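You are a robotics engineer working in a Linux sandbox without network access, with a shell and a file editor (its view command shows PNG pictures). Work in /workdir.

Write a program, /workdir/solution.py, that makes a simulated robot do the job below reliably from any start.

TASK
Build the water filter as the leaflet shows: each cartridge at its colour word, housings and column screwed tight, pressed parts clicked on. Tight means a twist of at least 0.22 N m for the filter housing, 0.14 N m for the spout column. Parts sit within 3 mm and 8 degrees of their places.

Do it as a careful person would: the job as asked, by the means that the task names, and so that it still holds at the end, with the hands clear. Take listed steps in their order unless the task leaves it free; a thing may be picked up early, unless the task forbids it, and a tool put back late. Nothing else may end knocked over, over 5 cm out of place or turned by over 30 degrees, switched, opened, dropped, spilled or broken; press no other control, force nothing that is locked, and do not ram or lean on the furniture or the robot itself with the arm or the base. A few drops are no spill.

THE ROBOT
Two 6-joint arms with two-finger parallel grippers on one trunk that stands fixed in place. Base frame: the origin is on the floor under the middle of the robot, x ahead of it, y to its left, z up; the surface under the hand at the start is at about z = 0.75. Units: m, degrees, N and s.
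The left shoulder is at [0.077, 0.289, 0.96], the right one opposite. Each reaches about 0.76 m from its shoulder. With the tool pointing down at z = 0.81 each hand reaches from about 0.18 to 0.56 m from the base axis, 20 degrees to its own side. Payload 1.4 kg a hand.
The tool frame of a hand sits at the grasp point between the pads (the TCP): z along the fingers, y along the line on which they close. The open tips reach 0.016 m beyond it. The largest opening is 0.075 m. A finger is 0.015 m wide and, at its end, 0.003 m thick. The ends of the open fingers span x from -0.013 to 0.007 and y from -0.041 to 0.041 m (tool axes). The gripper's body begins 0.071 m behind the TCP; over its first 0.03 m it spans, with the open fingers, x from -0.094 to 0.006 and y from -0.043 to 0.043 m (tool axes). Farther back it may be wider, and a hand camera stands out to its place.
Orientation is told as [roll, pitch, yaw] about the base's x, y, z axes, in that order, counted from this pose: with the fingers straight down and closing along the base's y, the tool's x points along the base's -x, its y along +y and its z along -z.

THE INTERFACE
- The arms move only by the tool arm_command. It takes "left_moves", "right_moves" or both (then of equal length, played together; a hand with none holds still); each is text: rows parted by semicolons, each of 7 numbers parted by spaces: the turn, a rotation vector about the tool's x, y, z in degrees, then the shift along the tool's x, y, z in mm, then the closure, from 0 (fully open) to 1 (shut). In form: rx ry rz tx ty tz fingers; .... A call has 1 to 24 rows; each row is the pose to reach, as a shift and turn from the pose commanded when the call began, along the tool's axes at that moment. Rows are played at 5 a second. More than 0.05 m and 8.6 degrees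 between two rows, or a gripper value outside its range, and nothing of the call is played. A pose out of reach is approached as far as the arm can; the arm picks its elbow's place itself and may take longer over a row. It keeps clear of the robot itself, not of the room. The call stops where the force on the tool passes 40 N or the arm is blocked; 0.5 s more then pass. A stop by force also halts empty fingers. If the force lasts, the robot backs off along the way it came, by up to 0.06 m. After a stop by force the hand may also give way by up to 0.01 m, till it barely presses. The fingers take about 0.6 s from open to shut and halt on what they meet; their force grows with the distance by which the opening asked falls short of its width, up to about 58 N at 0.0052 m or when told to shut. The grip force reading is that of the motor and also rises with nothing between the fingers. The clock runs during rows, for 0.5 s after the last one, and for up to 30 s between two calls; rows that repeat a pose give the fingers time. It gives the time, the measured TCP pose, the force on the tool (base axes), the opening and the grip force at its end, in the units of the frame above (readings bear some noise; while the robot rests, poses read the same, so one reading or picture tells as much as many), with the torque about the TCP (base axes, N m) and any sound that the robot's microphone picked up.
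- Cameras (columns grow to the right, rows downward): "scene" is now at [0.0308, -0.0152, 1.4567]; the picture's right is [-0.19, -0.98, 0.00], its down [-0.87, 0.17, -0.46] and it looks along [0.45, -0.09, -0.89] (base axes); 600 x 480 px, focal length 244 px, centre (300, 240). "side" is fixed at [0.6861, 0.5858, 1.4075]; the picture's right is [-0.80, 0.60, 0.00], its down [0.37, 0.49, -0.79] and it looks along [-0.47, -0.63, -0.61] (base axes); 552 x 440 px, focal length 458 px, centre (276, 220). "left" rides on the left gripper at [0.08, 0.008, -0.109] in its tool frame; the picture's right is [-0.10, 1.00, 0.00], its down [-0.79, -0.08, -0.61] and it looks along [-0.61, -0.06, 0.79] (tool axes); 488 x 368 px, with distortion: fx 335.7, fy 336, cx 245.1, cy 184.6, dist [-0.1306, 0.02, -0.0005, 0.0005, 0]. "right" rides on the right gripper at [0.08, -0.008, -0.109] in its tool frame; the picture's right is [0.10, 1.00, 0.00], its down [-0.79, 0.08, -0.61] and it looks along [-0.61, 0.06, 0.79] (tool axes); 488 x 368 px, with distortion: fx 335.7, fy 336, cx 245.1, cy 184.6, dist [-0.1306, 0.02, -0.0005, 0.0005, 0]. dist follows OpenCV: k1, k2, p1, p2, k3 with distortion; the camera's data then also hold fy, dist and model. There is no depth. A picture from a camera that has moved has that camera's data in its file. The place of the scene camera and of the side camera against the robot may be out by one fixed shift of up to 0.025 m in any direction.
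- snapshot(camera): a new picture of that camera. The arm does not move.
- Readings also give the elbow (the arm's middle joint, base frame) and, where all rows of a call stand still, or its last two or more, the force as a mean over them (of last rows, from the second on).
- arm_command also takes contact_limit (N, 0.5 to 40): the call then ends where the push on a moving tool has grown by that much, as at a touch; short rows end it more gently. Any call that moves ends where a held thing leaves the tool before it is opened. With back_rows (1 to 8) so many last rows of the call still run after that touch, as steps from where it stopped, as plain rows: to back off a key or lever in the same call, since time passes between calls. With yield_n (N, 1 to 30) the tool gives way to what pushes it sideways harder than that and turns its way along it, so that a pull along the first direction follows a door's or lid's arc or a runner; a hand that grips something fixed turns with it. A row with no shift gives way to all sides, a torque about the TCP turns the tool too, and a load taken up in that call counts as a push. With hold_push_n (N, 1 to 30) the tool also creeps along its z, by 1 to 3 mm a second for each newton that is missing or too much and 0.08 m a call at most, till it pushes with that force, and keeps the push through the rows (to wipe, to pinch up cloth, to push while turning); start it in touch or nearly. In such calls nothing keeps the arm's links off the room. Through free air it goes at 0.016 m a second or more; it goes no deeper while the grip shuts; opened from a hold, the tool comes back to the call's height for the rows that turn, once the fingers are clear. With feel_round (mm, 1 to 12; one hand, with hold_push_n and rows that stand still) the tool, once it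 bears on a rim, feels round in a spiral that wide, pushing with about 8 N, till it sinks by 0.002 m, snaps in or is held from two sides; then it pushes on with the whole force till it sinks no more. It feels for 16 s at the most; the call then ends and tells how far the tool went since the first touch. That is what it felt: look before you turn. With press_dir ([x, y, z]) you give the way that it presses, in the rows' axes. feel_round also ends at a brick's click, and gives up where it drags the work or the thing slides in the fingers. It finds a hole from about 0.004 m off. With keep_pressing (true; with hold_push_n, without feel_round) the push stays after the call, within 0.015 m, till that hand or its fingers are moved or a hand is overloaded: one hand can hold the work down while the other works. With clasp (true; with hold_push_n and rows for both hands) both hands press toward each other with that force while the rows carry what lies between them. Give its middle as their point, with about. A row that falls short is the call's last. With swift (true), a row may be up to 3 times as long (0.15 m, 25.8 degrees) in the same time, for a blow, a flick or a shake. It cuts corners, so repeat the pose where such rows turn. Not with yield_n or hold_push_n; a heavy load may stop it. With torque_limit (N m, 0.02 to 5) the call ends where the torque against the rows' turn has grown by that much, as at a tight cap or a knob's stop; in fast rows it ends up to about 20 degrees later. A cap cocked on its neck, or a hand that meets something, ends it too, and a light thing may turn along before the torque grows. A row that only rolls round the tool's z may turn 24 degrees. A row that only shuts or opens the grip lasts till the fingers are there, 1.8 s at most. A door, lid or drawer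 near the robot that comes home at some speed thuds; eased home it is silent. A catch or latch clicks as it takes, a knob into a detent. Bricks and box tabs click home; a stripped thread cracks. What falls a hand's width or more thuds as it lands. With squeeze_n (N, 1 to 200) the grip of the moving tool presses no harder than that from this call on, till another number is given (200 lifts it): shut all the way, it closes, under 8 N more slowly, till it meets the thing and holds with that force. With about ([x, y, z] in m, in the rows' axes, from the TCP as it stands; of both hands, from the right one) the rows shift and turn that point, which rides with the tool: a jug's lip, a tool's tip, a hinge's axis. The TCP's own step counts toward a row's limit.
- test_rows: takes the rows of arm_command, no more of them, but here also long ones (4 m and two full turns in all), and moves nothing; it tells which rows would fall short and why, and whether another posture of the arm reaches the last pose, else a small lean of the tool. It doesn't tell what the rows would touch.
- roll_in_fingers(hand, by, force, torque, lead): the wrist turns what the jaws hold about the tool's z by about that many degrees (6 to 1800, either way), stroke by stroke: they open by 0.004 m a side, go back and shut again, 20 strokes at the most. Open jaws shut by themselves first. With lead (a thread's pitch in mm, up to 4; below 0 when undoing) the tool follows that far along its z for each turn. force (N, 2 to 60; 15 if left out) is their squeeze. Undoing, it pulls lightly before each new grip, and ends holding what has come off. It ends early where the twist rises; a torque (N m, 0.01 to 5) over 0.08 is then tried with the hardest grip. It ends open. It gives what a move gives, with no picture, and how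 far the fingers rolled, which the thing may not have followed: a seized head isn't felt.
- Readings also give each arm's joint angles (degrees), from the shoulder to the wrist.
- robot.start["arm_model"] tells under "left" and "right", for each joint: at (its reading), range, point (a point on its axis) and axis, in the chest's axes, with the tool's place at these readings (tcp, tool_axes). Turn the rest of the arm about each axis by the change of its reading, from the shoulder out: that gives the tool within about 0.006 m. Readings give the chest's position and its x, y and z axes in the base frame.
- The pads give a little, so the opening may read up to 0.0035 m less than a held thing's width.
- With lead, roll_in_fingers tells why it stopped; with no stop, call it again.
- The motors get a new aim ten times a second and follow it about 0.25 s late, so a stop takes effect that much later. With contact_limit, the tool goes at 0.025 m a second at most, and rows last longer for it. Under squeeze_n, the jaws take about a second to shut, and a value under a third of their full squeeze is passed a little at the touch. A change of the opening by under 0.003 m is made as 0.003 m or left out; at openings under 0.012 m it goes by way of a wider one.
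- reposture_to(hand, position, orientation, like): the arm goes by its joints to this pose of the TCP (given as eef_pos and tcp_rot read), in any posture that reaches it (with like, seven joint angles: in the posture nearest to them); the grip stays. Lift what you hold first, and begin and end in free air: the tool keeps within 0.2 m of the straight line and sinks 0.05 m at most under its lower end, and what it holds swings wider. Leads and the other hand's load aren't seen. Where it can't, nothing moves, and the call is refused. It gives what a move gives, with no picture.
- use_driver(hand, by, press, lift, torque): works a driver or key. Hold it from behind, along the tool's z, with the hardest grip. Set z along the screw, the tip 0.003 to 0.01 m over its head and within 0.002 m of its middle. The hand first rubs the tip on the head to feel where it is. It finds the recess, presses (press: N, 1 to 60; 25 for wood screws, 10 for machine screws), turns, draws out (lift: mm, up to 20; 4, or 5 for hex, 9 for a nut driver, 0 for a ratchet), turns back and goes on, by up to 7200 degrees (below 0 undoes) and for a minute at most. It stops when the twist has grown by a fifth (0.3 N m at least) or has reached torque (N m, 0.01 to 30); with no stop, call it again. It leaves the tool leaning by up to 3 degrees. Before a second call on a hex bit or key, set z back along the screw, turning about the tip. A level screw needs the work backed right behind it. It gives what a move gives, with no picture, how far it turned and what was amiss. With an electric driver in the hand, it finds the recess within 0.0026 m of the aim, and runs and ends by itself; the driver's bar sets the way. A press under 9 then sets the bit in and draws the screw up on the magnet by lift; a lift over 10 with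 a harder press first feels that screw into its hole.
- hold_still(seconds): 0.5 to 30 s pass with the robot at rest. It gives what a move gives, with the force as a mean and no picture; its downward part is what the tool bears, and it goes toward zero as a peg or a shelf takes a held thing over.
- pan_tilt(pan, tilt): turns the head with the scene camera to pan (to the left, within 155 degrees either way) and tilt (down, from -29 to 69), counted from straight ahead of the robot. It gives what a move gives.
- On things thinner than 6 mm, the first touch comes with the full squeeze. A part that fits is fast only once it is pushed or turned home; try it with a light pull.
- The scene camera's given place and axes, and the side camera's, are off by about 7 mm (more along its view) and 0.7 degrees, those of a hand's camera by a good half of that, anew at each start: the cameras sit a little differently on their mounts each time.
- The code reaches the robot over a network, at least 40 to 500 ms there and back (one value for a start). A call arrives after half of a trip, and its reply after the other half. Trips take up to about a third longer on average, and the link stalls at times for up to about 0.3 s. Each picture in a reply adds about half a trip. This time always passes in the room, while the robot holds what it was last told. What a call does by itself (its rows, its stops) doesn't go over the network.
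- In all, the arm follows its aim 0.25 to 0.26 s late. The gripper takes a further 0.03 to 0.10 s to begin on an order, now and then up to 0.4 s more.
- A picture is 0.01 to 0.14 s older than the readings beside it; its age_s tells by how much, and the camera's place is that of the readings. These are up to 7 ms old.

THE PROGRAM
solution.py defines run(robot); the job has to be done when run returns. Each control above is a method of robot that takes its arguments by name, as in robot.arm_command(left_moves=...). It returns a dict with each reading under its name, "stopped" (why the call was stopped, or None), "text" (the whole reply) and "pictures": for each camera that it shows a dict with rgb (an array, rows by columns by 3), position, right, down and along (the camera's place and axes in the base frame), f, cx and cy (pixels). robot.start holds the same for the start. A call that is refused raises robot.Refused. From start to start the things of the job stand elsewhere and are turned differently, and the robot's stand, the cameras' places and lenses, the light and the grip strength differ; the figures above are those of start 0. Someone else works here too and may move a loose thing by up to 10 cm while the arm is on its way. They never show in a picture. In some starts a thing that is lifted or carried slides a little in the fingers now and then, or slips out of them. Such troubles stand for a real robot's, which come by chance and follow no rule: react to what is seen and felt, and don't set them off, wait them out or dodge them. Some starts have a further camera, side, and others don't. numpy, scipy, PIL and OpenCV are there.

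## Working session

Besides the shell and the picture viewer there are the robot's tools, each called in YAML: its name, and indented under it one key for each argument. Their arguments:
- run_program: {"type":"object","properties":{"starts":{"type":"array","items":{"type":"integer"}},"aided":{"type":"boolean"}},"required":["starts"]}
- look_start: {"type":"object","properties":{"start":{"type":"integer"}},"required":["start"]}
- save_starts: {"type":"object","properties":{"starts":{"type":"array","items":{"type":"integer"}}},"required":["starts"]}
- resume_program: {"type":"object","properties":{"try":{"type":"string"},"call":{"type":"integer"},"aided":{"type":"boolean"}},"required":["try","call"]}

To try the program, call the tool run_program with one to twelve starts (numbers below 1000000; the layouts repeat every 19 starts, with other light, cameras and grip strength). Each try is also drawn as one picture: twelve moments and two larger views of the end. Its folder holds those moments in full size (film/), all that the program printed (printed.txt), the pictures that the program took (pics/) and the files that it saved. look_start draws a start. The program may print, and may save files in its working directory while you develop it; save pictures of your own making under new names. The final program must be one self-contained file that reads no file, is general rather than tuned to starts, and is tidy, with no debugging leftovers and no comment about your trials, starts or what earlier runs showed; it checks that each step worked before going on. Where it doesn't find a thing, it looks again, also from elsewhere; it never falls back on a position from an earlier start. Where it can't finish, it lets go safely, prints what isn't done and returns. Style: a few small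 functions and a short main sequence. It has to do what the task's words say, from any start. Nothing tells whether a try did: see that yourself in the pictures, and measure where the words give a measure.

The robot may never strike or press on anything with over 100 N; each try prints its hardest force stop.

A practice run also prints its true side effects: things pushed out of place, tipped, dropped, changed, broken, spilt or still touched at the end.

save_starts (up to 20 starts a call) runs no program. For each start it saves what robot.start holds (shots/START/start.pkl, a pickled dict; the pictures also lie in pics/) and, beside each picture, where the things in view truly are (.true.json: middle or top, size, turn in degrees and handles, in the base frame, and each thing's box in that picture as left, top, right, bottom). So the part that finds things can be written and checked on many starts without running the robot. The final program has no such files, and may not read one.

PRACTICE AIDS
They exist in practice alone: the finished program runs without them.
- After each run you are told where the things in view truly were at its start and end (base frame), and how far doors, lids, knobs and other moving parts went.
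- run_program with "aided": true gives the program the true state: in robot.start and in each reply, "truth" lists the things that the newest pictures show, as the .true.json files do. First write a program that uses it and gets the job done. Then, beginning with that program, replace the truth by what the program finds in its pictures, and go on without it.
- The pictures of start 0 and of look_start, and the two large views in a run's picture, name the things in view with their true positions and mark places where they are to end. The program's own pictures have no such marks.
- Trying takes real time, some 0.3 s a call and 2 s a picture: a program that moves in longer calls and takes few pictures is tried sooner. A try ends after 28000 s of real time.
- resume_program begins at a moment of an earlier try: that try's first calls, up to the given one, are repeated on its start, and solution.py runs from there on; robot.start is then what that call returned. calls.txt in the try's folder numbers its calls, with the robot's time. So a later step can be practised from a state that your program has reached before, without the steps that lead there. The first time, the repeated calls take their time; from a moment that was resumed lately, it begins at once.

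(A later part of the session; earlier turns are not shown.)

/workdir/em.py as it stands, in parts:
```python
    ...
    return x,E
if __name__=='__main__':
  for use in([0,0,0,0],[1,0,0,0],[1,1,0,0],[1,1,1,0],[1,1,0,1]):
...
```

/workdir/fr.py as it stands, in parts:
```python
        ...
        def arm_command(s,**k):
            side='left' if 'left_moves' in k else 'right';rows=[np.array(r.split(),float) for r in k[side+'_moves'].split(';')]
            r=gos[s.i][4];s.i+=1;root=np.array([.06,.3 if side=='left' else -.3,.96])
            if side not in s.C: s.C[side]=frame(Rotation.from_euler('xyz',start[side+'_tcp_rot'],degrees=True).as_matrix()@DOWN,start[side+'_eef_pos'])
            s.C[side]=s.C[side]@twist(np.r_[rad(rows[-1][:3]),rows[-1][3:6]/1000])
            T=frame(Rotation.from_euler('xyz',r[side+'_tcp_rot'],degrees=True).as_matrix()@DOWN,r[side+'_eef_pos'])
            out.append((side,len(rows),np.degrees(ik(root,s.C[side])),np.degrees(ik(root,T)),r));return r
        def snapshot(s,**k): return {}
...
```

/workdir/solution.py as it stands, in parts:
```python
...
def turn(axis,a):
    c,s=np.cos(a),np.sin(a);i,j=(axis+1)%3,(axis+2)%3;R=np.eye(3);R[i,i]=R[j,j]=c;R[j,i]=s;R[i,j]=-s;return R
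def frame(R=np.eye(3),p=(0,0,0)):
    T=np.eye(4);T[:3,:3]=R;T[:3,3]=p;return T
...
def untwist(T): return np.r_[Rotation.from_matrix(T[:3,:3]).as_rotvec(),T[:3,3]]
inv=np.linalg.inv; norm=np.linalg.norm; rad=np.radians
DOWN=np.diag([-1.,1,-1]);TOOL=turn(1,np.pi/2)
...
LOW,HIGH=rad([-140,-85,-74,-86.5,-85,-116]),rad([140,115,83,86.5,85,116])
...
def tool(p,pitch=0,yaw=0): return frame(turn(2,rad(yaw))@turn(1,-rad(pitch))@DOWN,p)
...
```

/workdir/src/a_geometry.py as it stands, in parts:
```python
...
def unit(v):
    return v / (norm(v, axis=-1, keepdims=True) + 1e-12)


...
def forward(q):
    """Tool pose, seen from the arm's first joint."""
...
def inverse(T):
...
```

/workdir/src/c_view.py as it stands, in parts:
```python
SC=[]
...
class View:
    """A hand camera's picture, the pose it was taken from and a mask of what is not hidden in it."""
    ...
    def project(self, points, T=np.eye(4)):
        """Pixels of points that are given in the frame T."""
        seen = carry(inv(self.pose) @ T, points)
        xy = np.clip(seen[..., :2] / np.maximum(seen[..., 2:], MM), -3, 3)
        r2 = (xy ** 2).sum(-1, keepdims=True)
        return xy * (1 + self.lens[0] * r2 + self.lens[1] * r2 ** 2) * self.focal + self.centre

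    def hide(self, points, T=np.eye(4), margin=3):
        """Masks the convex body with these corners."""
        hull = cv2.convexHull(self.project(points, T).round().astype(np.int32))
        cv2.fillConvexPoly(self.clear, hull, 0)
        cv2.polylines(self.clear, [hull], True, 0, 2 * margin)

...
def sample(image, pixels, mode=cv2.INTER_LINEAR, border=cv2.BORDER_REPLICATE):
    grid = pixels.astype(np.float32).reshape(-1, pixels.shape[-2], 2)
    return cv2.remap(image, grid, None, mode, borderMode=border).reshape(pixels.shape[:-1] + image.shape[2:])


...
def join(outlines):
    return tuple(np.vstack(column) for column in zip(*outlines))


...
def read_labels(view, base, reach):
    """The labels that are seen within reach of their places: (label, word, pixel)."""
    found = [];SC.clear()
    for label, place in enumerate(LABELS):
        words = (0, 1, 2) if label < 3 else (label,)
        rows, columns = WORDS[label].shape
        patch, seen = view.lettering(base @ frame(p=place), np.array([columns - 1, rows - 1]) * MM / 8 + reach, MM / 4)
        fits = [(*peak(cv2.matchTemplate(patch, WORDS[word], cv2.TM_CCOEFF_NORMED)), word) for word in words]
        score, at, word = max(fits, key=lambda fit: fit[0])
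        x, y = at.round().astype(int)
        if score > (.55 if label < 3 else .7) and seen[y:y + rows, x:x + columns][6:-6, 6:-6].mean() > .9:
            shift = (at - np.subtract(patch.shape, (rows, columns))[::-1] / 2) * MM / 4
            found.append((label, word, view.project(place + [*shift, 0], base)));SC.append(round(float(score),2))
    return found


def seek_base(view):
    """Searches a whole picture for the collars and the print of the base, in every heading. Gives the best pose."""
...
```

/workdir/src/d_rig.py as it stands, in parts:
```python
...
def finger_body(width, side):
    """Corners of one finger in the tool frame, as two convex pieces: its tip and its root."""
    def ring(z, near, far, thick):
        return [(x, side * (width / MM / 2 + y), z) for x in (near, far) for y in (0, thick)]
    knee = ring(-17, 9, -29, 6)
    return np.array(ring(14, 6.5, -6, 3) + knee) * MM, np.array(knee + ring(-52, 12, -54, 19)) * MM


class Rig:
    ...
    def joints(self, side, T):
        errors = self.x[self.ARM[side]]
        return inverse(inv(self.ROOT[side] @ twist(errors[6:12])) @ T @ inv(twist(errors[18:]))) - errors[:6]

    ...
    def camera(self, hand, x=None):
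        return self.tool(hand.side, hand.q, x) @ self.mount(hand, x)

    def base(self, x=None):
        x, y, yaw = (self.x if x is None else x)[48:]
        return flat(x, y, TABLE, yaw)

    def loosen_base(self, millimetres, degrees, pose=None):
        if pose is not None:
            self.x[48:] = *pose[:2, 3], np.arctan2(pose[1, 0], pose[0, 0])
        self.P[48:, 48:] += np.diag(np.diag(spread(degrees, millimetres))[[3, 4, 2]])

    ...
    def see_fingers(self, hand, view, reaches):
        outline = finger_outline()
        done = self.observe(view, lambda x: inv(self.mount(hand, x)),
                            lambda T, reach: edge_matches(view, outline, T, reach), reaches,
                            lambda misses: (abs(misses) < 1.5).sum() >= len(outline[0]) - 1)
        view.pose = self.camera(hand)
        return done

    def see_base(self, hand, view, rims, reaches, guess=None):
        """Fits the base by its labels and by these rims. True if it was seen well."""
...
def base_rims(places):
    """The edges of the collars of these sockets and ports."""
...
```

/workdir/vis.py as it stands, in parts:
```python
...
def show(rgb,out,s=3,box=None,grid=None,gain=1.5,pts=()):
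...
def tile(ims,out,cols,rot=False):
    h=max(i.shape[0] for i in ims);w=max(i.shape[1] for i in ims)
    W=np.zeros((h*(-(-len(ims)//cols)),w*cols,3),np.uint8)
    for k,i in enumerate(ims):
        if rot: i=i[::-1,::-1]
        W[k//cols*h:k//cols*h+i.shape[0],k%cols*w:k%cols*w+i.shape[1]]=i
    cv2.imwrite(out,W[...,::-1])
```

```bash
cd /workdir && python3 - <<'E'
p='src/c_view.py';s=open(p).read()
s=s.replace('SC=[]\n','').replace(';SC.append(round(float(score),2))','').replace(';SC.clear()','').replace("score > (.55 if label < 3 else .7)","score > (.65 if reach > 6 * MM else .72)")
open(p,'w').write(s)
E
cat > src/e_hand.py <<'E'

# ---------------------------------------------------------------- one arm

FRICTION = rad([.27, .8, .58, .42, .35, .35])
BACKLASH = rad([.07, 0, 0, 0, 0, 0])
OPEN = 75 * MM


def camera_pose(picture):
    u, _, v = np.linalg.svd(np.c_[picture['right'], picture['down'], picture['along']])
    return frame(u @ v, picture['position'])


class Hand:
    """One arm. It takes and gives true poses, and leads each joint by as much as friction holds it back."""

    def __init__(self, robot, rig, side):
        self.robot, self.rig, self.side, self.root = robot, rig, side, Rig.ROOT[side]
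        self.way, self.read, self.closure, self.trust, self.aligned = np.zeros(6), None, 0, 1, False
        self.note(robot.start)
        self.aim = self.read.copy()
        self.mount = inv(self.root @ forward(self.read)) @ camera_pose(robot.start['pictures'][side])

    def note(self, reply):
        turned = Rotation.from_euler('xyz', reply[self.side + '_tcp_rot'], degrees=True).as_matrix()
        self.note_pose(frame(turned @ DOWN, reply[self.side + '_eef_pos']))
        self.width, self.reply = reply[self.side + '_width'], reply

    def note_pose(self, T):
        read = inverse(inv(self.root) @ T)
        if self.read is not None:
            self.way = np.where(abs(read - self.read) > rad(.15), np.sign(read - self.read), self.way)
        self.read, self.q = read, read - BACKLASH * self.way

    @property
    def pose(self):
        return self.rig.tool(self.side, self.q)

    def reaches(self, T):
        q = self.rig.joints(self.side, T)
        return bool(np.all((q > LOW) & (q < HIGH)))

    def send(self, aims, **options):
        """Plays these joint aims as rows."""
        back, rows = inv(forward(self.aim)), []
        for aim in aims:
            x = untwist(back @ forward(aim))
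            rows.append(' '.join(f'{v:.3f}' for v in (*np.degrees(x[:3]), *x[3:] / MM, self.closure)))
        reply = self.robot.arm_command(**{self.side + '_moves': '; '.join(rows)}, **options)
        self.note(reply)
        self.aim = aims[-1].copy()
        if reply['stopped'] or 'hold_push_n' in options:
            self.aim, self.trust = self.read.copy(), 0
        return reply

    def follow(self, poses, free=True, **options):
        """Moves through these poses. After a free move, the joints' lag shows where the aim really is."""
        start, at, aims = self.q, self.q.copy(), []
        lead = self.aim - self.q
        for pose in poses:
            q = np.clip(self.rig.joints(self.side, pose), LOW - .02, HIGH + .02)
            going = abs(q - at) > rad(.07)
            lead[going], at[going] = (FRICTION * np.sign(q - at))[going], q[going]
            aims += in_steps(aims[-1] if aims else self.aim, q + lead)
        aims.append(aims[-1])
        for k in range(0, len(aims), 24):
            reply = self.send(aims[k:k + 24], **options)
            if reply['stopped']:
                return reply
        if free:
            slid = (abs(self.q - start) > rad(1)) & (abs(lead) == FRICTION)
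            self.aim += slid * (.5 if self.trust else 1) * (self.q + lead - self.aim)
            self.aim, self.trust = self.q + np.clip(self.aim - self.q, -1.3 * FRICTION, 1.3 * FRICTION), 1
        return reply

    def go(self, *goals, step=35 * MM, **options):
        poses = [self.pose]
        for goal in goals:
            poses += sweep(self.root, poses[-1], goal, step)
        return self.follow(poses[1:], **options)

    def jaws(self, width, **options):
        self.closure = round(float(np.clip(1 - width / OPEN, 0, 1)), 3)
        return self.send([self.aim] * 2, **options)

    def look(self):
        """A new picture, with the gripper masked."""
        picture = self.robot.snapshot(camera=self.side)['pictures'][self.side]
        self.note_pose(camera_pose(picture) @ inv(self.mount))
        view = View(picture, self.rig.camera(self))
        if not self.aligned and self.width > OPEN - MM / 2:
            self.aligned = self.rig.see_fingers(self, view, (16, 8, 4, 2))
        for piece in finger_body(self.width, -1) + finger_body(self.width, 1):
            view.hide(piece, self.pose)
        view.hide(np.array([(x, y, z) for x in (12, -60) for y in (-75, 75) for z in (-50, -70)]) * MM, self.pose)
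        return view


def in_steps(start, end):
    """Joint aims from start to end, near enough to each other for one row each."""
    x = untwist(inv(forward(start)) @ forward(end))
    count = int(max(norm(x[:3]) / rad(8), norm(x[3:]) / (46 * MM))) + 1
    return [start + (end - start) * k / count for k in range(1, count + 1)]


def sweep(root, start, end, step):
    """Poses from start to end, eased, on an arc round the arm's first joint."""
    def polar(T):
        x, y, z = T[:3, 3] - root[:3, 3]
        return np.array([np.hypot(x, y), np.arctan2(y, x), z]), turn(2, -np.arctan2(y, x)) @ T[:3, :3]

    (a, Ra), (b, Rb) = polar(start), polar(end)
    roll = inverse(inv(root) @ end)[5] - inverse(inv(root) @ start)[5]
    lean = Rotation.from_matrix(Ra.T @ Rb @ turn(2, -roll)).as_rotvec()
    length = norm((b - a) * [1, max(a[0], b[0]), 1])
    count = int(1.25 * max(length / step, (norm(lean) + abs(roll - b[1] + a[1])) / rad(7.5))) + 1
    poses = []
    for t in np.arange(1, count + 1) / count:
        t = .5 * t + .5 * t * t * (3 - 2 * t)
        out, swing, z = a + (b - a) * t
        R = turn(2, swing) @ Ra @ Rotation.from_rotvec(lean * t).as_matrix() @ turn(2, roll * t)
        poses.append(frame(R, root[:3, 3] + [out * np.cos(swing), out * np.sin(swing), z]))
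    return poses

E
cat > src/dev.py <<'E'

import pickle,time,traceback
np.set_printoptions(precision=2,suppress=True,linewidth=200)
LOG=[];TRUTH={};_out=open('dev.txt','w')
def say(*a): print(*a,file=_out,flush=True)
def save(): pickle.dump(LOG,open('log.pkl','wb'))
def extra(r):
    return {k:v for k,v in r.items() if not(k.startswith(('left_','right_','chest','head')) or k in('text','time_s','truth','pictures','stopped') or 'allow a turn' in k)}
def truth(r,name): return [t for t in r.get('truth',[]) if name in t['name']]
class Spy:
    def __init__(s,robot): s.r=robot;s.start=robot.start;s.Refused=robot.Refused;s.n=0;s.last=robot.start;s.truth=robot.start.get('truth',[])
    def __getattr__(s,name):
        def call(**k):
            r=getattr(s.r,name)(**k);s.n+=1;s.truth=r.get('truth',s.truth)
            if name=='snapshot': s.pic=r['pictures'][k['camera']]
            else:
                s.last=r;o={a:b for a,b in k.items() if not a.endswith('_moves')}
                LOG.append(('call',s.n,name,k,{a:b for a,b in r.items() if a!='pictures'}))
                if r.get('stopped') or extra(r) or o: say('   #%d %.0fs'%(s.n,r['time_s']),name,o,r.get('stopped') or '',extra(r) or '')
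            return r
        return call
_look=Hand.look
def look(h):
    v=_look(h);v.n=h.robot.n
    LOG.append(('snap',h.robot.n,h.side,dict(pic=h.robot.pic,q=h.q.copy(),mount=h.mount,x=h.rig.x.copy(),P=h.rig.P.copy(),width=h.width,truth=h.robot.truth)));return v
Hand.look=look
def snapx(rig):
    [l for l in LOG if l[0]=='snap'][-1][3]['x2']=rig.x.copy()
E
cat > src/exp1.py <<'E'
def calibrate(rig,H,first):
    sg=1 if H.side=='left' else -1;rims=base_rims(SOCKETS+[INLET,OUTLET])
    H.go(tool([.3,sg*.13-.05,.97],5,-sg*30));v=H.look();sc,B=seek_base(v)
    if first: rig.loosen_base(30,10,B)
    say(H.side,H.aligned,sc,rig.see_base(H,v,rims,(12,5,3,2),B),rig.x[48:]);c=rig.base()[:3,3];az=np.degrees(np.arctan2(*(c-H.root[:3,3])[[1,0]]))
    for pit,dy,z,back in((0,-50,.92,.02),(25,0,.92,.07),(0,60,.92,.02),(40,-30,.9,.06),(15,30,.88,.02)):
        yaw=az+dy*-sg;T=tool(c*[1,1,0]+[-back*np.cos(rad(yaw)),-back*np.sin(rad(yaw)),z],pit,yaw)
        if not H.reaches(T): say('unreach');continue
        H.go(T);pre=inv(H.pose)@rig.base();v=H.look();ok=rig.see_base(H,v,rims,(10,4,2));snapx(rig);e=untwist(pre@inv(inv(H.pose)@rig.base()));say(ok,np.degrees(e[:3]),e[3:]*1000,(H.pose[:3,3]-T[:3,3])*1000)
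    H.go(frame(p=[0,0,.1])@H.pose)
def home(H):
    sg=1 if H.side=='left' else -1;H.go(tool([.28,sg*.36,1.0],10,0))
def run(robot):
    robot=Spy(robot);rig=Rig();L=Hand(robot,rig,'left');R=Hand(robot,rig,'right')
    home(L);calibrate(rig,R,True);home(R);calibrate(rig,L,False);home(L)
    def shots(H,p,views):
        for pit,yaw,z,back in views:
            T=tool([p[0]-back*np.cos(rad(yaw)),p[1]-back*np.sin(rad(yaw)),z],pit,yaw)
            if not H.reaches(T): say('unreach',p,pit,yaw);continue
            up=lambda T:frame(p=[0,0,max(0,(.96 if H is L else .9)-T[2,3])])@T
            H.go(up(H.pose),up(T),T);H.look()
    shots(R,(.4,-.33),[(0,0,.98,.05),(20,0,.98,.1)])
    shots(R,(.305,-.235),[(0,0,.81,0),(45,30,.8,.02)])
    shots(R,(.32,-.3),[(0,0,.83,0),(45,0,.815,.02),(30,60,.82,.02),(30,-60,.82,.02)])
    shots(R,(.305,-.365),[(0,0,.81,0),(45,-20,.8,.02)])
    shots(R,(.4,-.235),[(0,20,.81,0),(45,40,.8,.02)])
    shots(R,(.42,-.3),[(0,0,.87,0),(50,10,.85,.04),(40,60,.87,.04)])
    shots(R,(.4,-.425),[(0,0,.89,0),(45,-20,.87,.06),(30,-75,.88,.03),(20,60,.89,.03)])
    shots(R,(.505,-.245),[(20,0,.81,0),(45,20,.81,.01)])
    R.go(frame(p=[0,0,.15])@R.pose);home(R)
    shots(L,(.4,.25),[(0,0,1.,.05),(25,0,1.,.08)])
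    shots(L,(.305,.165),[(0,-20,.81,0),(40,-30,.8,.02)])
    shots(L,(.4,.165),[(0,-20,.9,0),(50,-20,.86,.07)])
    shots(L,(.4,.345),[(0,20,.9,0),(50,-10,.88,.08)])
    shots(L,(.5,.165),[(20,-10,.93,.01),(45,-40,.9,.06)])
    shots(L,(.623,.341),[(50,0,.91,.05),(60,0,.93,.1)])
    L.go(frame(p=[0,0,.06])@L.pose);home(L);LOG.append(('rig',rig.x,rig.P));save()
E
cat > b.sh <<'E'
#!/bin/bash
cd /workdir; cat src/[a-z]_*.py src/dev.py "$@" > solution.py; python3 -m py_compile solution.py
E
chmod +x b.sh; ./b.sh src/exp1.py; python3 -c "
import json;print([(t['name'],t['centre']) for t in json.load(open('/workdir/shots/4/pics/000_right.true.json'))['things']])"
```

```text
[('filter base', [0.45, -0.04, 0.776]), ('housing seal', [0.505, -0.245, 0.763]), ('sediment cartridge', [0.39, 0.289, 0.808]), ('cartridge cap', [0.305, 0.345, 0.761]), ('housing seal', [0.505, -0.335, 0.763]), ('carbon cartridge', [0.4, 0.165, 0.808]), ('cartridge cap', [0.305, 0.255, 0.761]), ('housing seal', [0.505, -0.425, 0.763]), ('mineral cartridge', [0.4, 0.345, 0.808]), ('cartridge cap', [0.305, 0.165, 0.761]), ('inlet strainer', [0.305, -0.235, 0.764]), ('flow limiter', [0.4, -0.235, 0.764]), ('filter housing', [0.623, 0.341, 0.816]), ('filter housing', [0.5, 0.255, 0.82]), ('filter housing', [0.5, 0.165, 0.82]), ('inlet elbow', [0.313, -0.3, 0.772])]
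```

```bash
cd /workdir && python3 - <<'E'
p='src/exp1.py';s=open(p).read()
s=s.replace("(45,30,.8,.02)","(30,70,.82,.0)").replace("(45,0,.815,.02),(30,60,.82,.02),(30,-60,.82,.02)","(25,0,.83,.0),(30,70,.83,.02),(30,-70,.83,.02)")
s=s.replace("(45,-20,.8,.02)","(35,-70,.82,.01)").replace("(45,40,.8,.02)","(40,10,.82,.02)").replace("(45,20,.81,.01)","(35,0,.83,.01)")
s=s.replace("(0,0,.89,0),(45,-20,.87,.06),(30,-75,.88,.03),(20,60,.89,.03)","(0,0,.9,0),(45,-20,.88,.06),(30,-75,.89,.03),(20,60,.9,.03)").replace("(45,-40,.9,.06)","(45,-40,.92,.06)").replace("(40,-30,.8,.02)","(35,-60,.82,.01)").replace("(50,10,.85,.04)","(45,10,.86,.04)")
open(p,'w').write(s)
E
./b.sh src/exp1.py
```

```text
(no output)
```

run_program:
  starts: [4]
  aided: true

```text
start 4: the program ran to its end; ended at 227 s after 102 calls; force stops 0; side effects: none; picture: runs/006_start4/film.png
truly, at the start (base frame, m): filter base middle [0.45, -0.04, 0.776], turned -90.0 degrees; housing seal middle [0.505, -0.245, 0.763], turned -90.0 degrees; sediment cartridge middle [0.39, 0.289, 0.808], turned -13.0 degrees; cartridge cap middle [0.305, 0.345, 0.761], turned -90.0 degrees; housing seal middle [0.505, -0.335, 0.763], turned -90.0 degrees; carbon cartridge middle [0.4, 0.165, 0.808], turned -90.0 degrees; cartridge cap middle [0.305, 0.255, 0.761], turned -90.0 degrees; housing seal middle [0.505, -0.425, 0.763], turned -90.0 degrees; mineral cartridge middle [0.4, 0.345, 0.808], turned -90.0 degrees; cartridge cap middle [0.305, 0.165, 0.761], turned -90.0 degrees; inlet strainer middle [0.305, -0.235, 0.764], turned -90.0 degrees; flow limiter middle [0.4, -0.235, 0.764], turned -90.0 degrees; filter housing middle [0.623, 0.341, 0.816], turned 94.0 degrees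; filter housing middle [0.5, 0.255, 0.82], turned -90.0 degrees; filter housing middle [0.5, 0.165, 0.82], turned -90.0 degrees; inlet elbow middle [0.313, -0.3, 0.772], turned -90.0 degrees
truly, at the end (base frame, m): filter base middle [0.45, -0.04, 0.776], turned -90.0 degrees; housing seal middle [0.505, -0.245, 0.763], turned -90.0 degrees; sediment cartridge middle [0.39, 0.289, 0.808], turned -13.0 degrees; cartridge cap middle [0.305, 0.345, 0.761], turned -90.0 degrees; housing seal middle [0.505, -0.335, 0.763], turned -90.0 degrees; carbon cartridge middle [0.4, 0.165, 0.808], turned -90.0 degrees; cartridge cap middle [0.305, 0.255, 0.761], turned -90.0 degrees; housing seal middle [0.505, -0.425, 0.763], turned -90.0 degrees; mineral cartridge middle [0.4, 0.345, 0.808], turned -90.0 degrees; cartridge cap middle [0.305, 0.165, 0.761], turned -90.0 degrees; inlet strainer middle [0.305, -0.235, 0.764], turned -90.0 degrees; flow limiter middle [0.4, -0.235, 0.764], turned -90.0 degrees; filter housing middle [0.623, 0.341, 0.816], turned 94.0 degrees; filter housing middle [0.5, 0.255, 0.82], turned -90.0 degrees; filter housing middle [0.5, 0.165, 0.82], turned -90.0 degrees; inlet elbow middle [0.313, -0.3, 0.772], turned -90.0 degrees
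```

```bash
cd /workdir && cat runs/006_start4/dev.txt && cat > off.py <<'E'
import glob,pickle,time,sys
for f in sorted(glob.glob('/workdir/src/[a-z]_*.py')): exec(compile(open(f).read(),f,'exec'))
from vis import show,tile
np.set_printoptions(precision=2,suppress=True,linewidth=200)
class H_: pass
def load(run): return pickle.load(open(f'/workdir/runs/{run}/log.pkl','rb'))
def mkview(l,x=None):
    d=l[3];rig=Rig();rig.x=(d.get('x2',d['x']) if x is None else x).copy();rig.P=d['P'].copy();h=H_();h.side=l[2];h.q=d['q'];h.mount=d['mount'];h.width=d['width']
    v=View(d['pic'],rig.camera(h));v.rig=rig;v.hand=h;v.tool=rig.tool(h.side,h.q);v.raw=d['pic']['rgb'];v.truth=d['truth'];v.n=l[1];v.side=l[2]
    for piece in finger_body(h.width,-1)+finger_body(h.width,1): v.hide(piece,v.tool)
    v.hide(np.array([(x,y,z) for x in(12,-60) for y in(-75,75) for z in(-50,-70)])*MM,v.tool)
    return v
def views(run): return [mkview(l) for l in load(run) if l[0]=='snap']
def label(im,t): 
    im=np.ascontiguousarray(im);cv2.putText(im,str(t),(4,18),0,.6,(255,255,0),2);return im
def mosaic(V,cols=4,s=1,out='v/a.png',pts=lambda v:()):
    tile([label(show(v.raw,None,s,gain=200/np.percentile(v.raw,97),pts=pts(v))[::-1,::-1],f'{k} #{v.n}') for k,v in V],out,cols)
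E
python3 -c "
from off import *
V=views('006_start4');print(len(V));mosaic(list(enumerate(V))[11:31],4);mosaic(list(enumerate(V))[31:],4,out='v/b.png')"
```

```text
right True 3.3765793 True [ 0.44 -0.04 -1.54]
unreach
True [-0.51  0.31  0.24] [ 3.64  2.65 -0.02] [ 1.38 -3.52 -1.97]
True [-0.    0.23  0.05] [-0.48  0.77  0.33] [0.33 2.22 0.85]
True [-0.36 -0.09 -0.16] [0.86 0.11 1.1 ] [-1.35  1.5  -2.38]
True [-0.14  0.31 -0.01] [-1.02  1.29 -0.02] [-1.03  2.05  1.53]
left True 3.7384284 True [ 0.45 -0.04 -1.56]
unreach
True [-0.57  0.02  0.28] [ 1.07  0.88 -0.27] [ 0.37  1.87 -1.03]
unreach
True [0.04 0.49 0.41] [0.39 1.03 1.34] [ 1.34  1.23 -1.04]
True [-0.19  0.06 -0.02] [-0.3  -0.3  -0.12] [ 2.34 -2.68  2.56]
42
```

View /workdir/v/a.png

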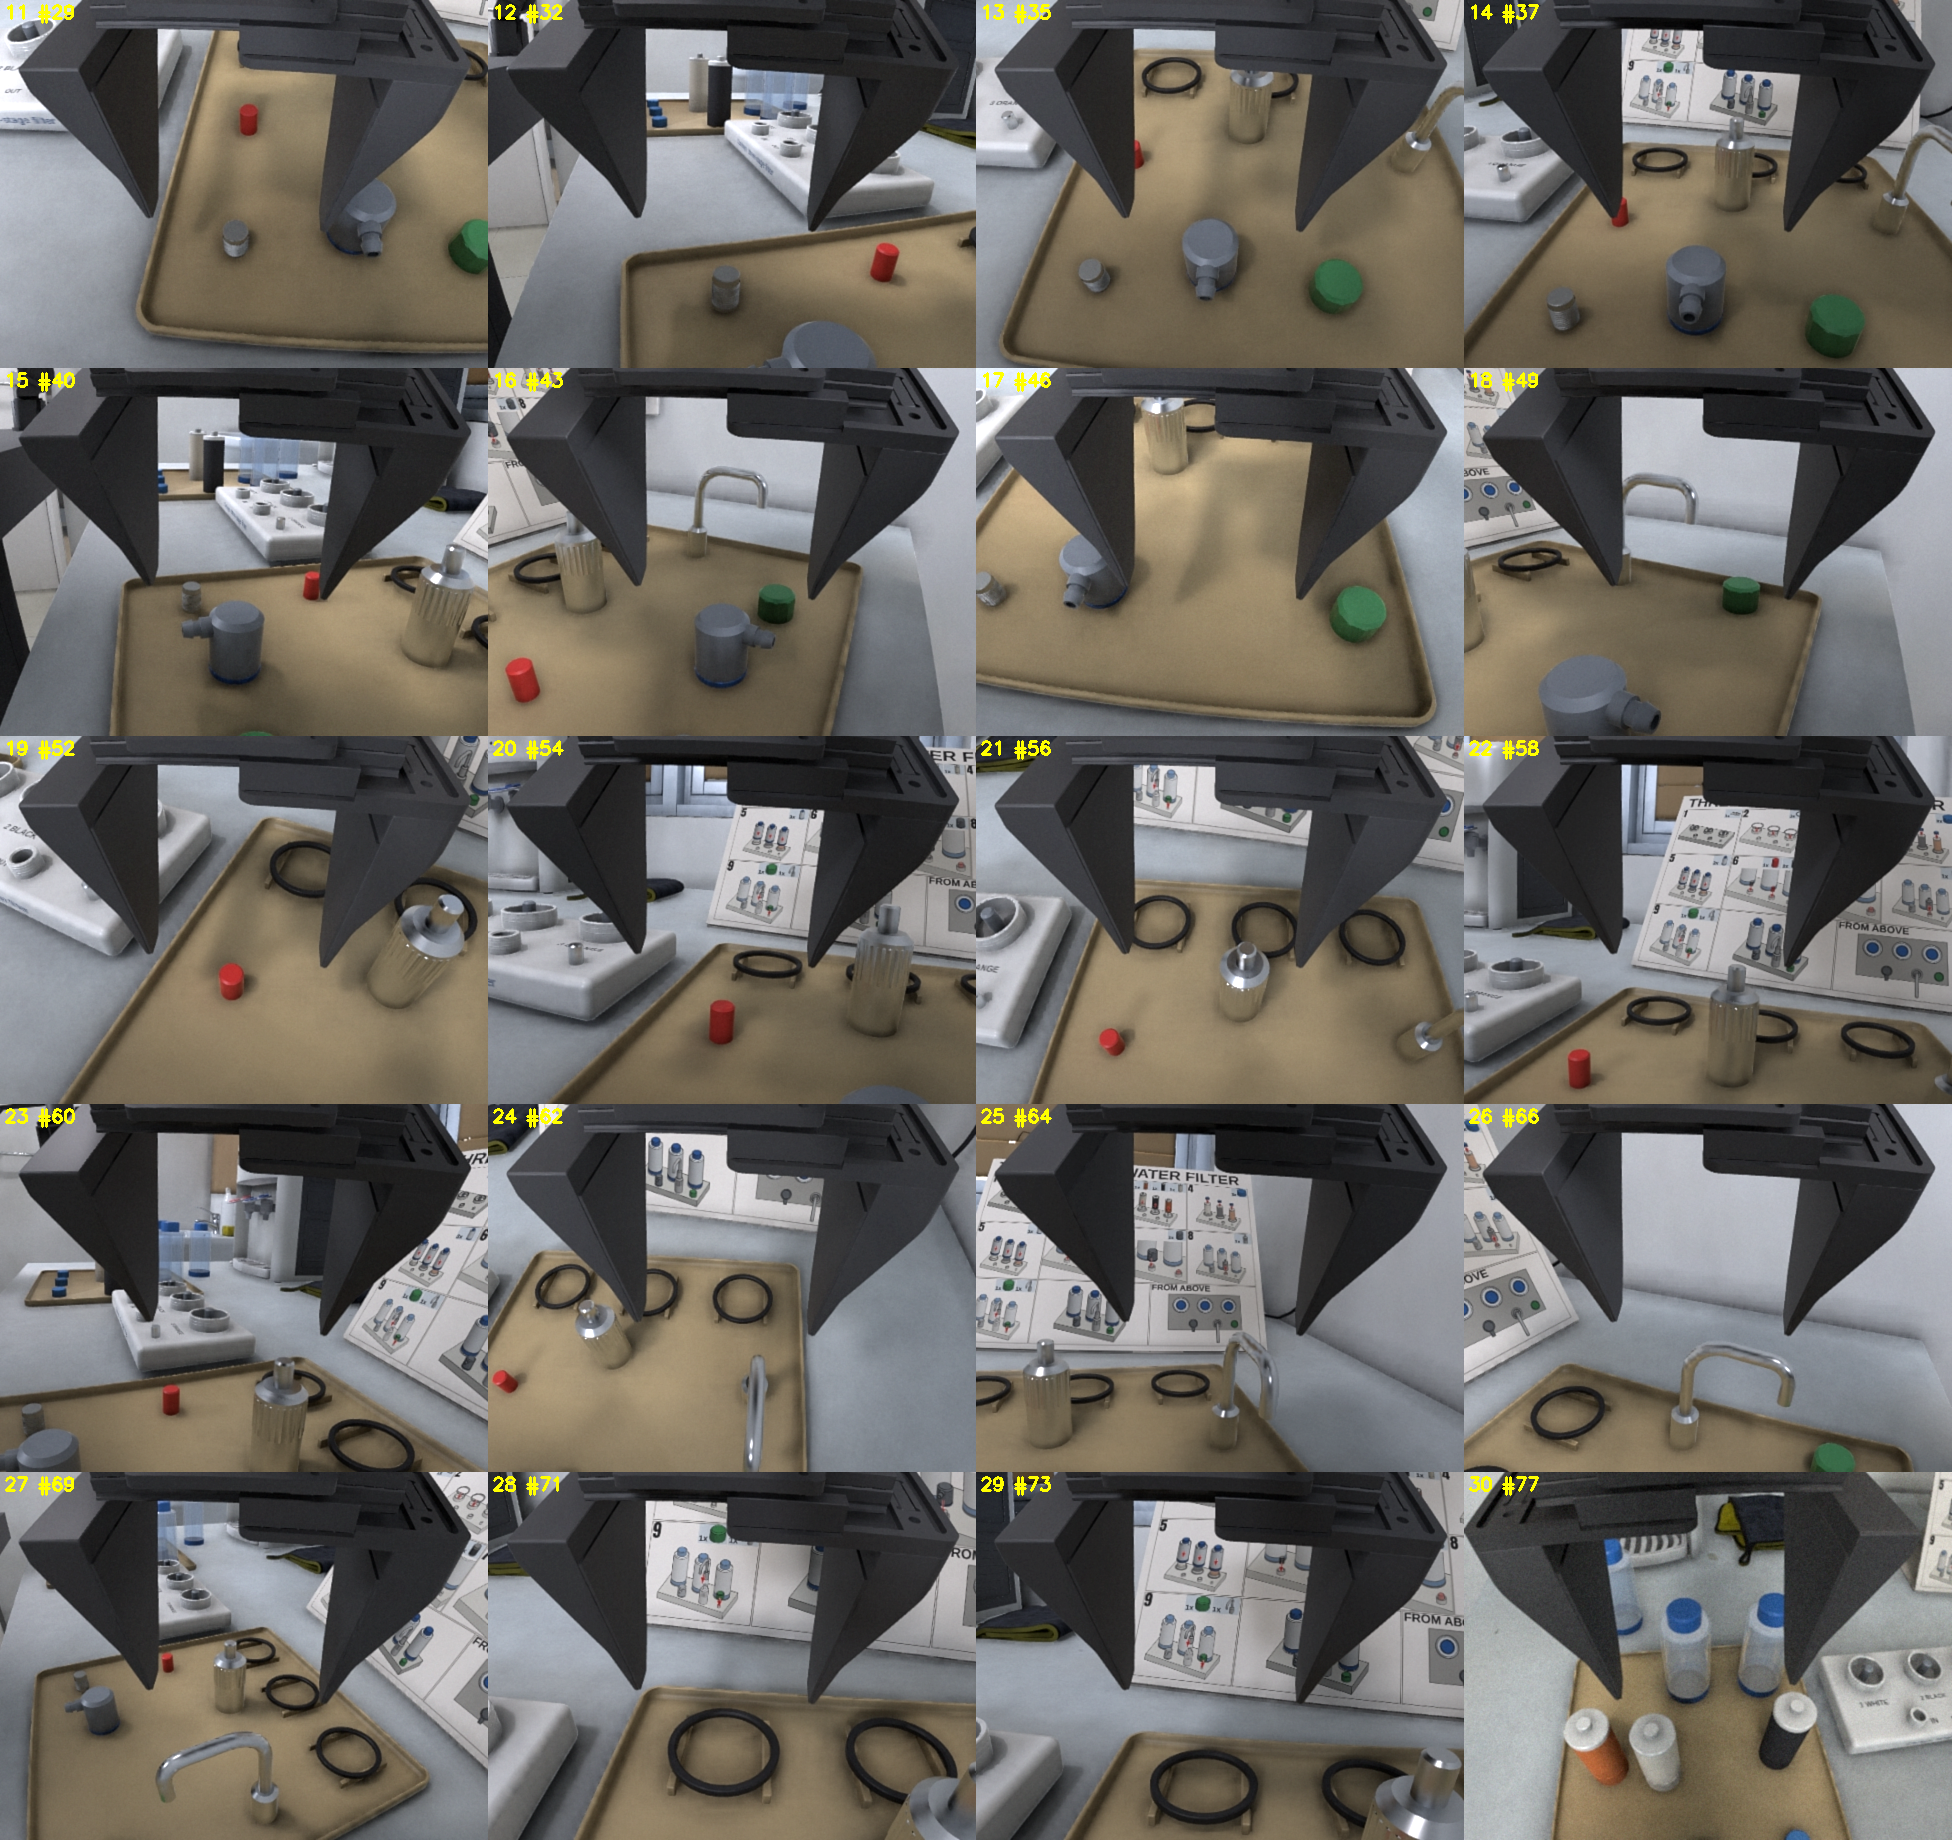

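```bash
cd /workdir && cat > prof.py <<'E'
from off import *
V=views('006_start4')
def ray(v,uv):
    n=(np.array(uv,float)-v.centre)/v.focal;x=n.copy()
    for _ in range(9): r2=x@x;x=n/(1+v.lens[0]*r2+v.lens[1]*r2*r2)
    return unit(v.pose[:3,:3]@[*x,1])
def mos(X,Y,k0=11,cols=4): k=k0+int(Y//368)*cols+int(X//488);return V[k],(487-X%488,367-Y%368)
def tri(*pts):
    A=0;b=0
    for X,Y in pts: v,uv=mos(X,Y);d=ray(v,uv);M=np.eye(3)-np.outer(d,d);A=A+M;b=b+M@v.pose[:3,3]
    return np.linalg.solve(A,b)
def side(v,c,w,h,s=8,axis=None):
    d=unit((np.r_[c[:2],0]-v.pose[:3,3])*[1,1,0]);e=np.cross(d,UP) if axis is None else np.array(axis)
    u,z=np.meshgrid(np.arange(-w,w,1/s),np.arange(h,-15,-1/s));P=c+u[...,None]*e*MM+z[...,None]*UP*MM
    im=np.clip(sample(v.raw,v.project(P),cv2.INTER_CUBIC)*(230/np.percentile(v.raw,97)),0,255).astype(np.uint8)
    for zz in range(0,h,10): y=int((h-zz)*s);im[y,::3]=(255,255,0);cv2.putText(im,str(zz),(0,y),0,.45,(255,255,0))
    for uu in range(-(w//10)*10,w,10): im[::3,int((uu+w)*s)]=(255,255,0)
    cv2.putText(im,'%.0f'%np.degrees(np.arctan2(v.pose[2,3]-c[2]-h*MM/2,norm((v.pose[:3,3]-c)[:2]))),(30,15),0,.5,(0,255,255),2)
    return im
if __name__=='__main__':
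    print('col top',tri((450,905),(890,907),(1247,949),(1737,968),(285,1360),(1047,1343)))
    print('knob',tri((1338,278),(1837,311),(777,594),(1360,609),(1741,586)))
    print('spout cone',tri((1427,1040),(1224,1413),(1685,1413),(264,1791)))
    print('spout end',tri((763,506),(1783,1404),(166,1799)))
    print('elbow top',tri((1211,237),(1697,263),(236,612),(722,615)),'nozzle',tri((1206,294),(1690,315),(185,629),(773,639)))
    print('lim top',tri((248,108),(886,249),(521,665),(231,973),(722,1005),(1579,1053)),'str',tri((236,230),(727,274),(1093,267),(1560,297)))
E
python3 prof.py
```

```text
col top [ 0.44 -0.32  0.83]
knob [ 0.31 -0.39  0.78]
spout cone [ 0.42 -0.44  0.78]
spout end [ 0.35 -0.44  0.81]
elbow top [ 0.32 -0.3   0.79] nozzle [ 0.29 -0.3   0.79]
lim top [ 0.4  -0.23  0.77] str [ 0.31 -0.23  0.77]
```

View /workdir/v/b.png

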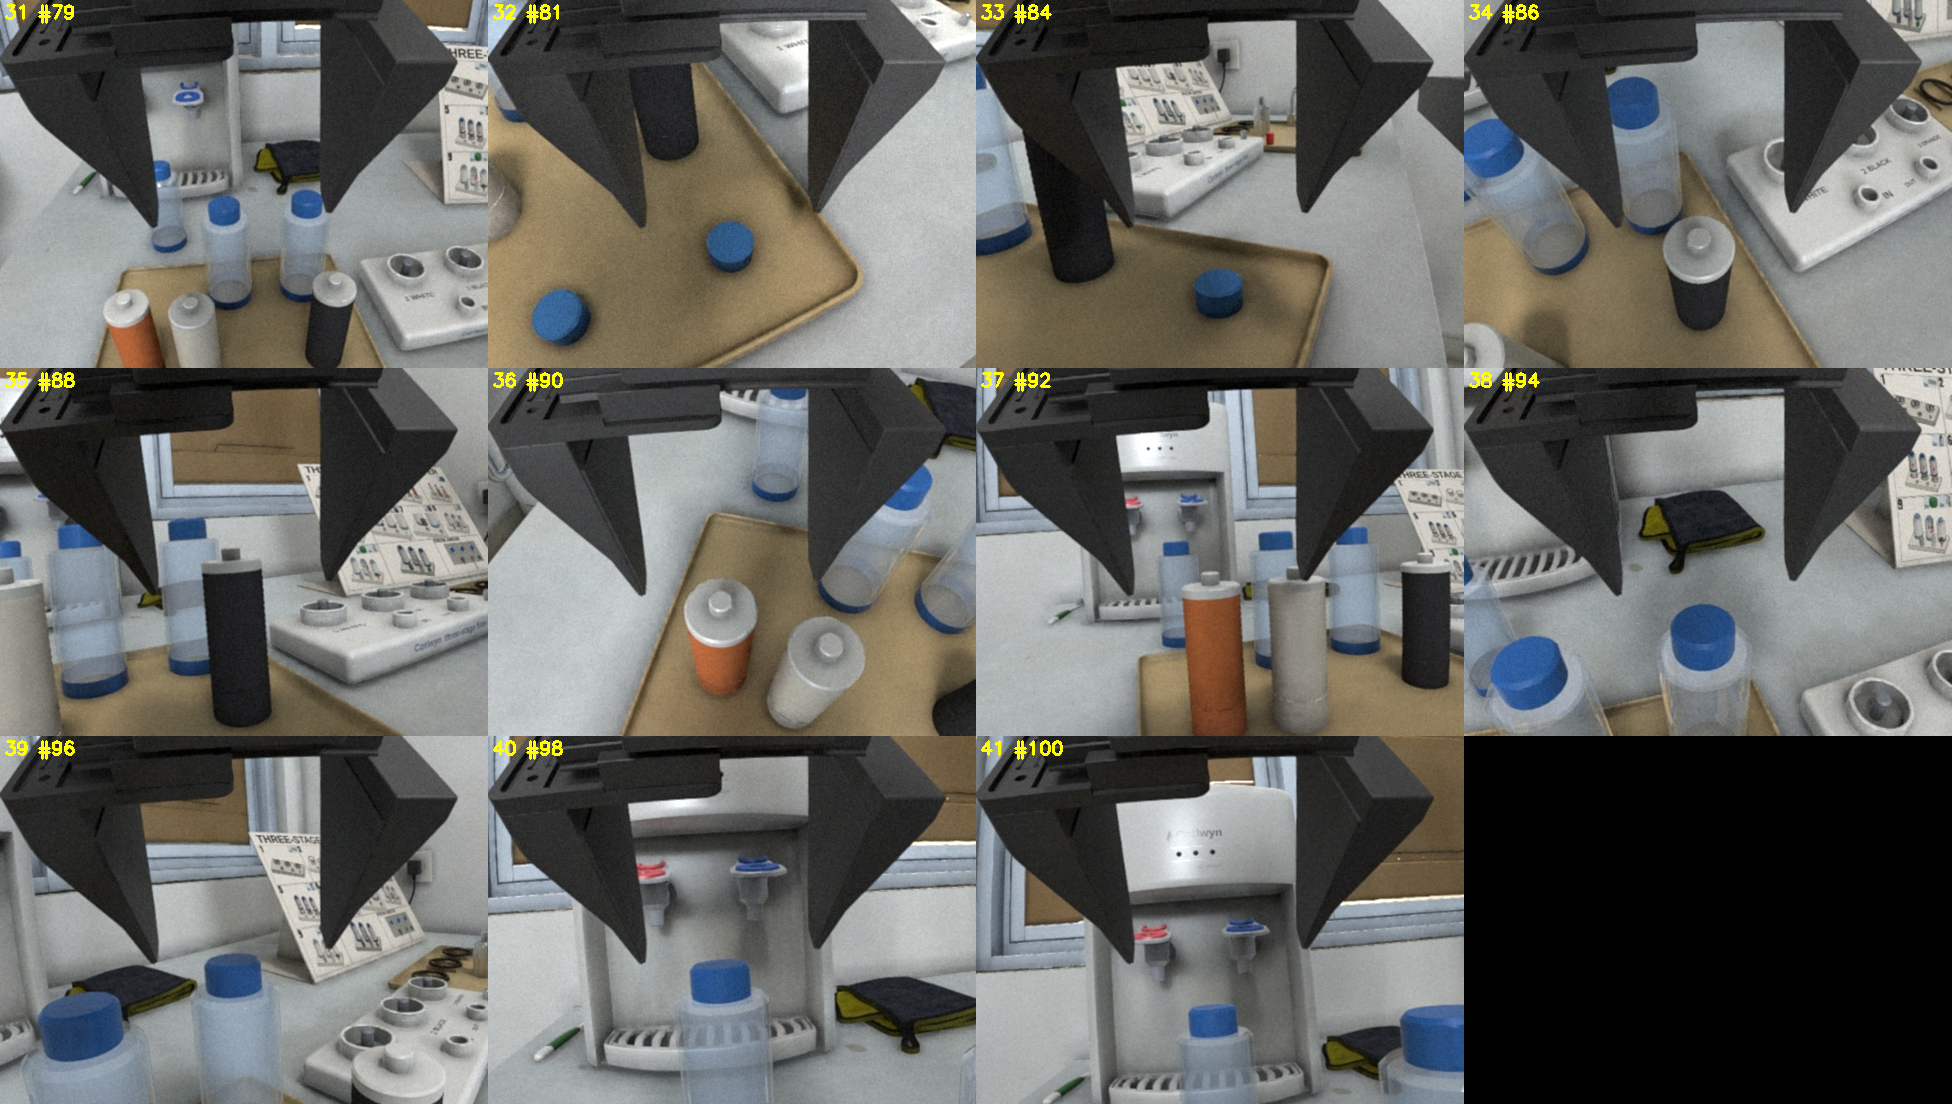

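```bash
cd /workdir && sed -i 's/^if __name__==.__main__.:/if __name__=="__main__":\n    np.set_printoptions(precision=4)/' prof.py && python3 prof.py && cat > p2.py <<'E'
from prof import *
col=tri((450,905),(890,907),(1247,949),(1737,968),(285,1360),(1047,1343));kn=tri((1338,278),(1837,311),(777,594),(1360,609),(1741,586));sp=tri((1427,1040),(1224,1413),(1685,1413),(264,1791))
el=tri((1211,237),(1697,263),(236,612),(722,615));li=tri((248,108),(886,249),(521,665),(231,973),(722,1005),(1579,1053));st=tri((236,230),(727,274),(1093,267),(1560,297))
f=lambda p,h:p-UP*h*MM
a=np.hstack([side(V[20],f(col,73),22,80),side(V[22],f(col,73),22,80),side(V[15],f(el,37),32,80,axis=(1,0,0)),side(V[14],f(kn,17),20,80),side(V[20],f(li,20),14,80),side(V[12],f(st,20),14,80)])
b=np.hstack([side(V[26],np.r_[sp[:2]-[.03,0],.755],55,90,7,axis=(1,0,0)),side(V[16],np.r_[sp[:2]-[.03,0],.755],55,90,7,axis=(1,0,0)),side(V[25],np.r_[sp[:2],.755],20,90,7)])
tile([a,b],'v/a.png',1)
E
python3 p2.py
```

```text
col top [ 0.4435 -0.3166  0.8258]
knob [ 0.3058 -0.3875  0.7825]
spout cone [ 0.4155 -0.4396  0.7807]
spout end [ 0.3515 -0.4408  0.8127]
elbow top [ 0.3211 -0.2989  0.7913] nozzle [ 0.2937 -0.2995  0.7854]
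lim top [ 0.3999 -0.2333  0.7741] str [ 0.3058 -0.2341  0.7738]
```

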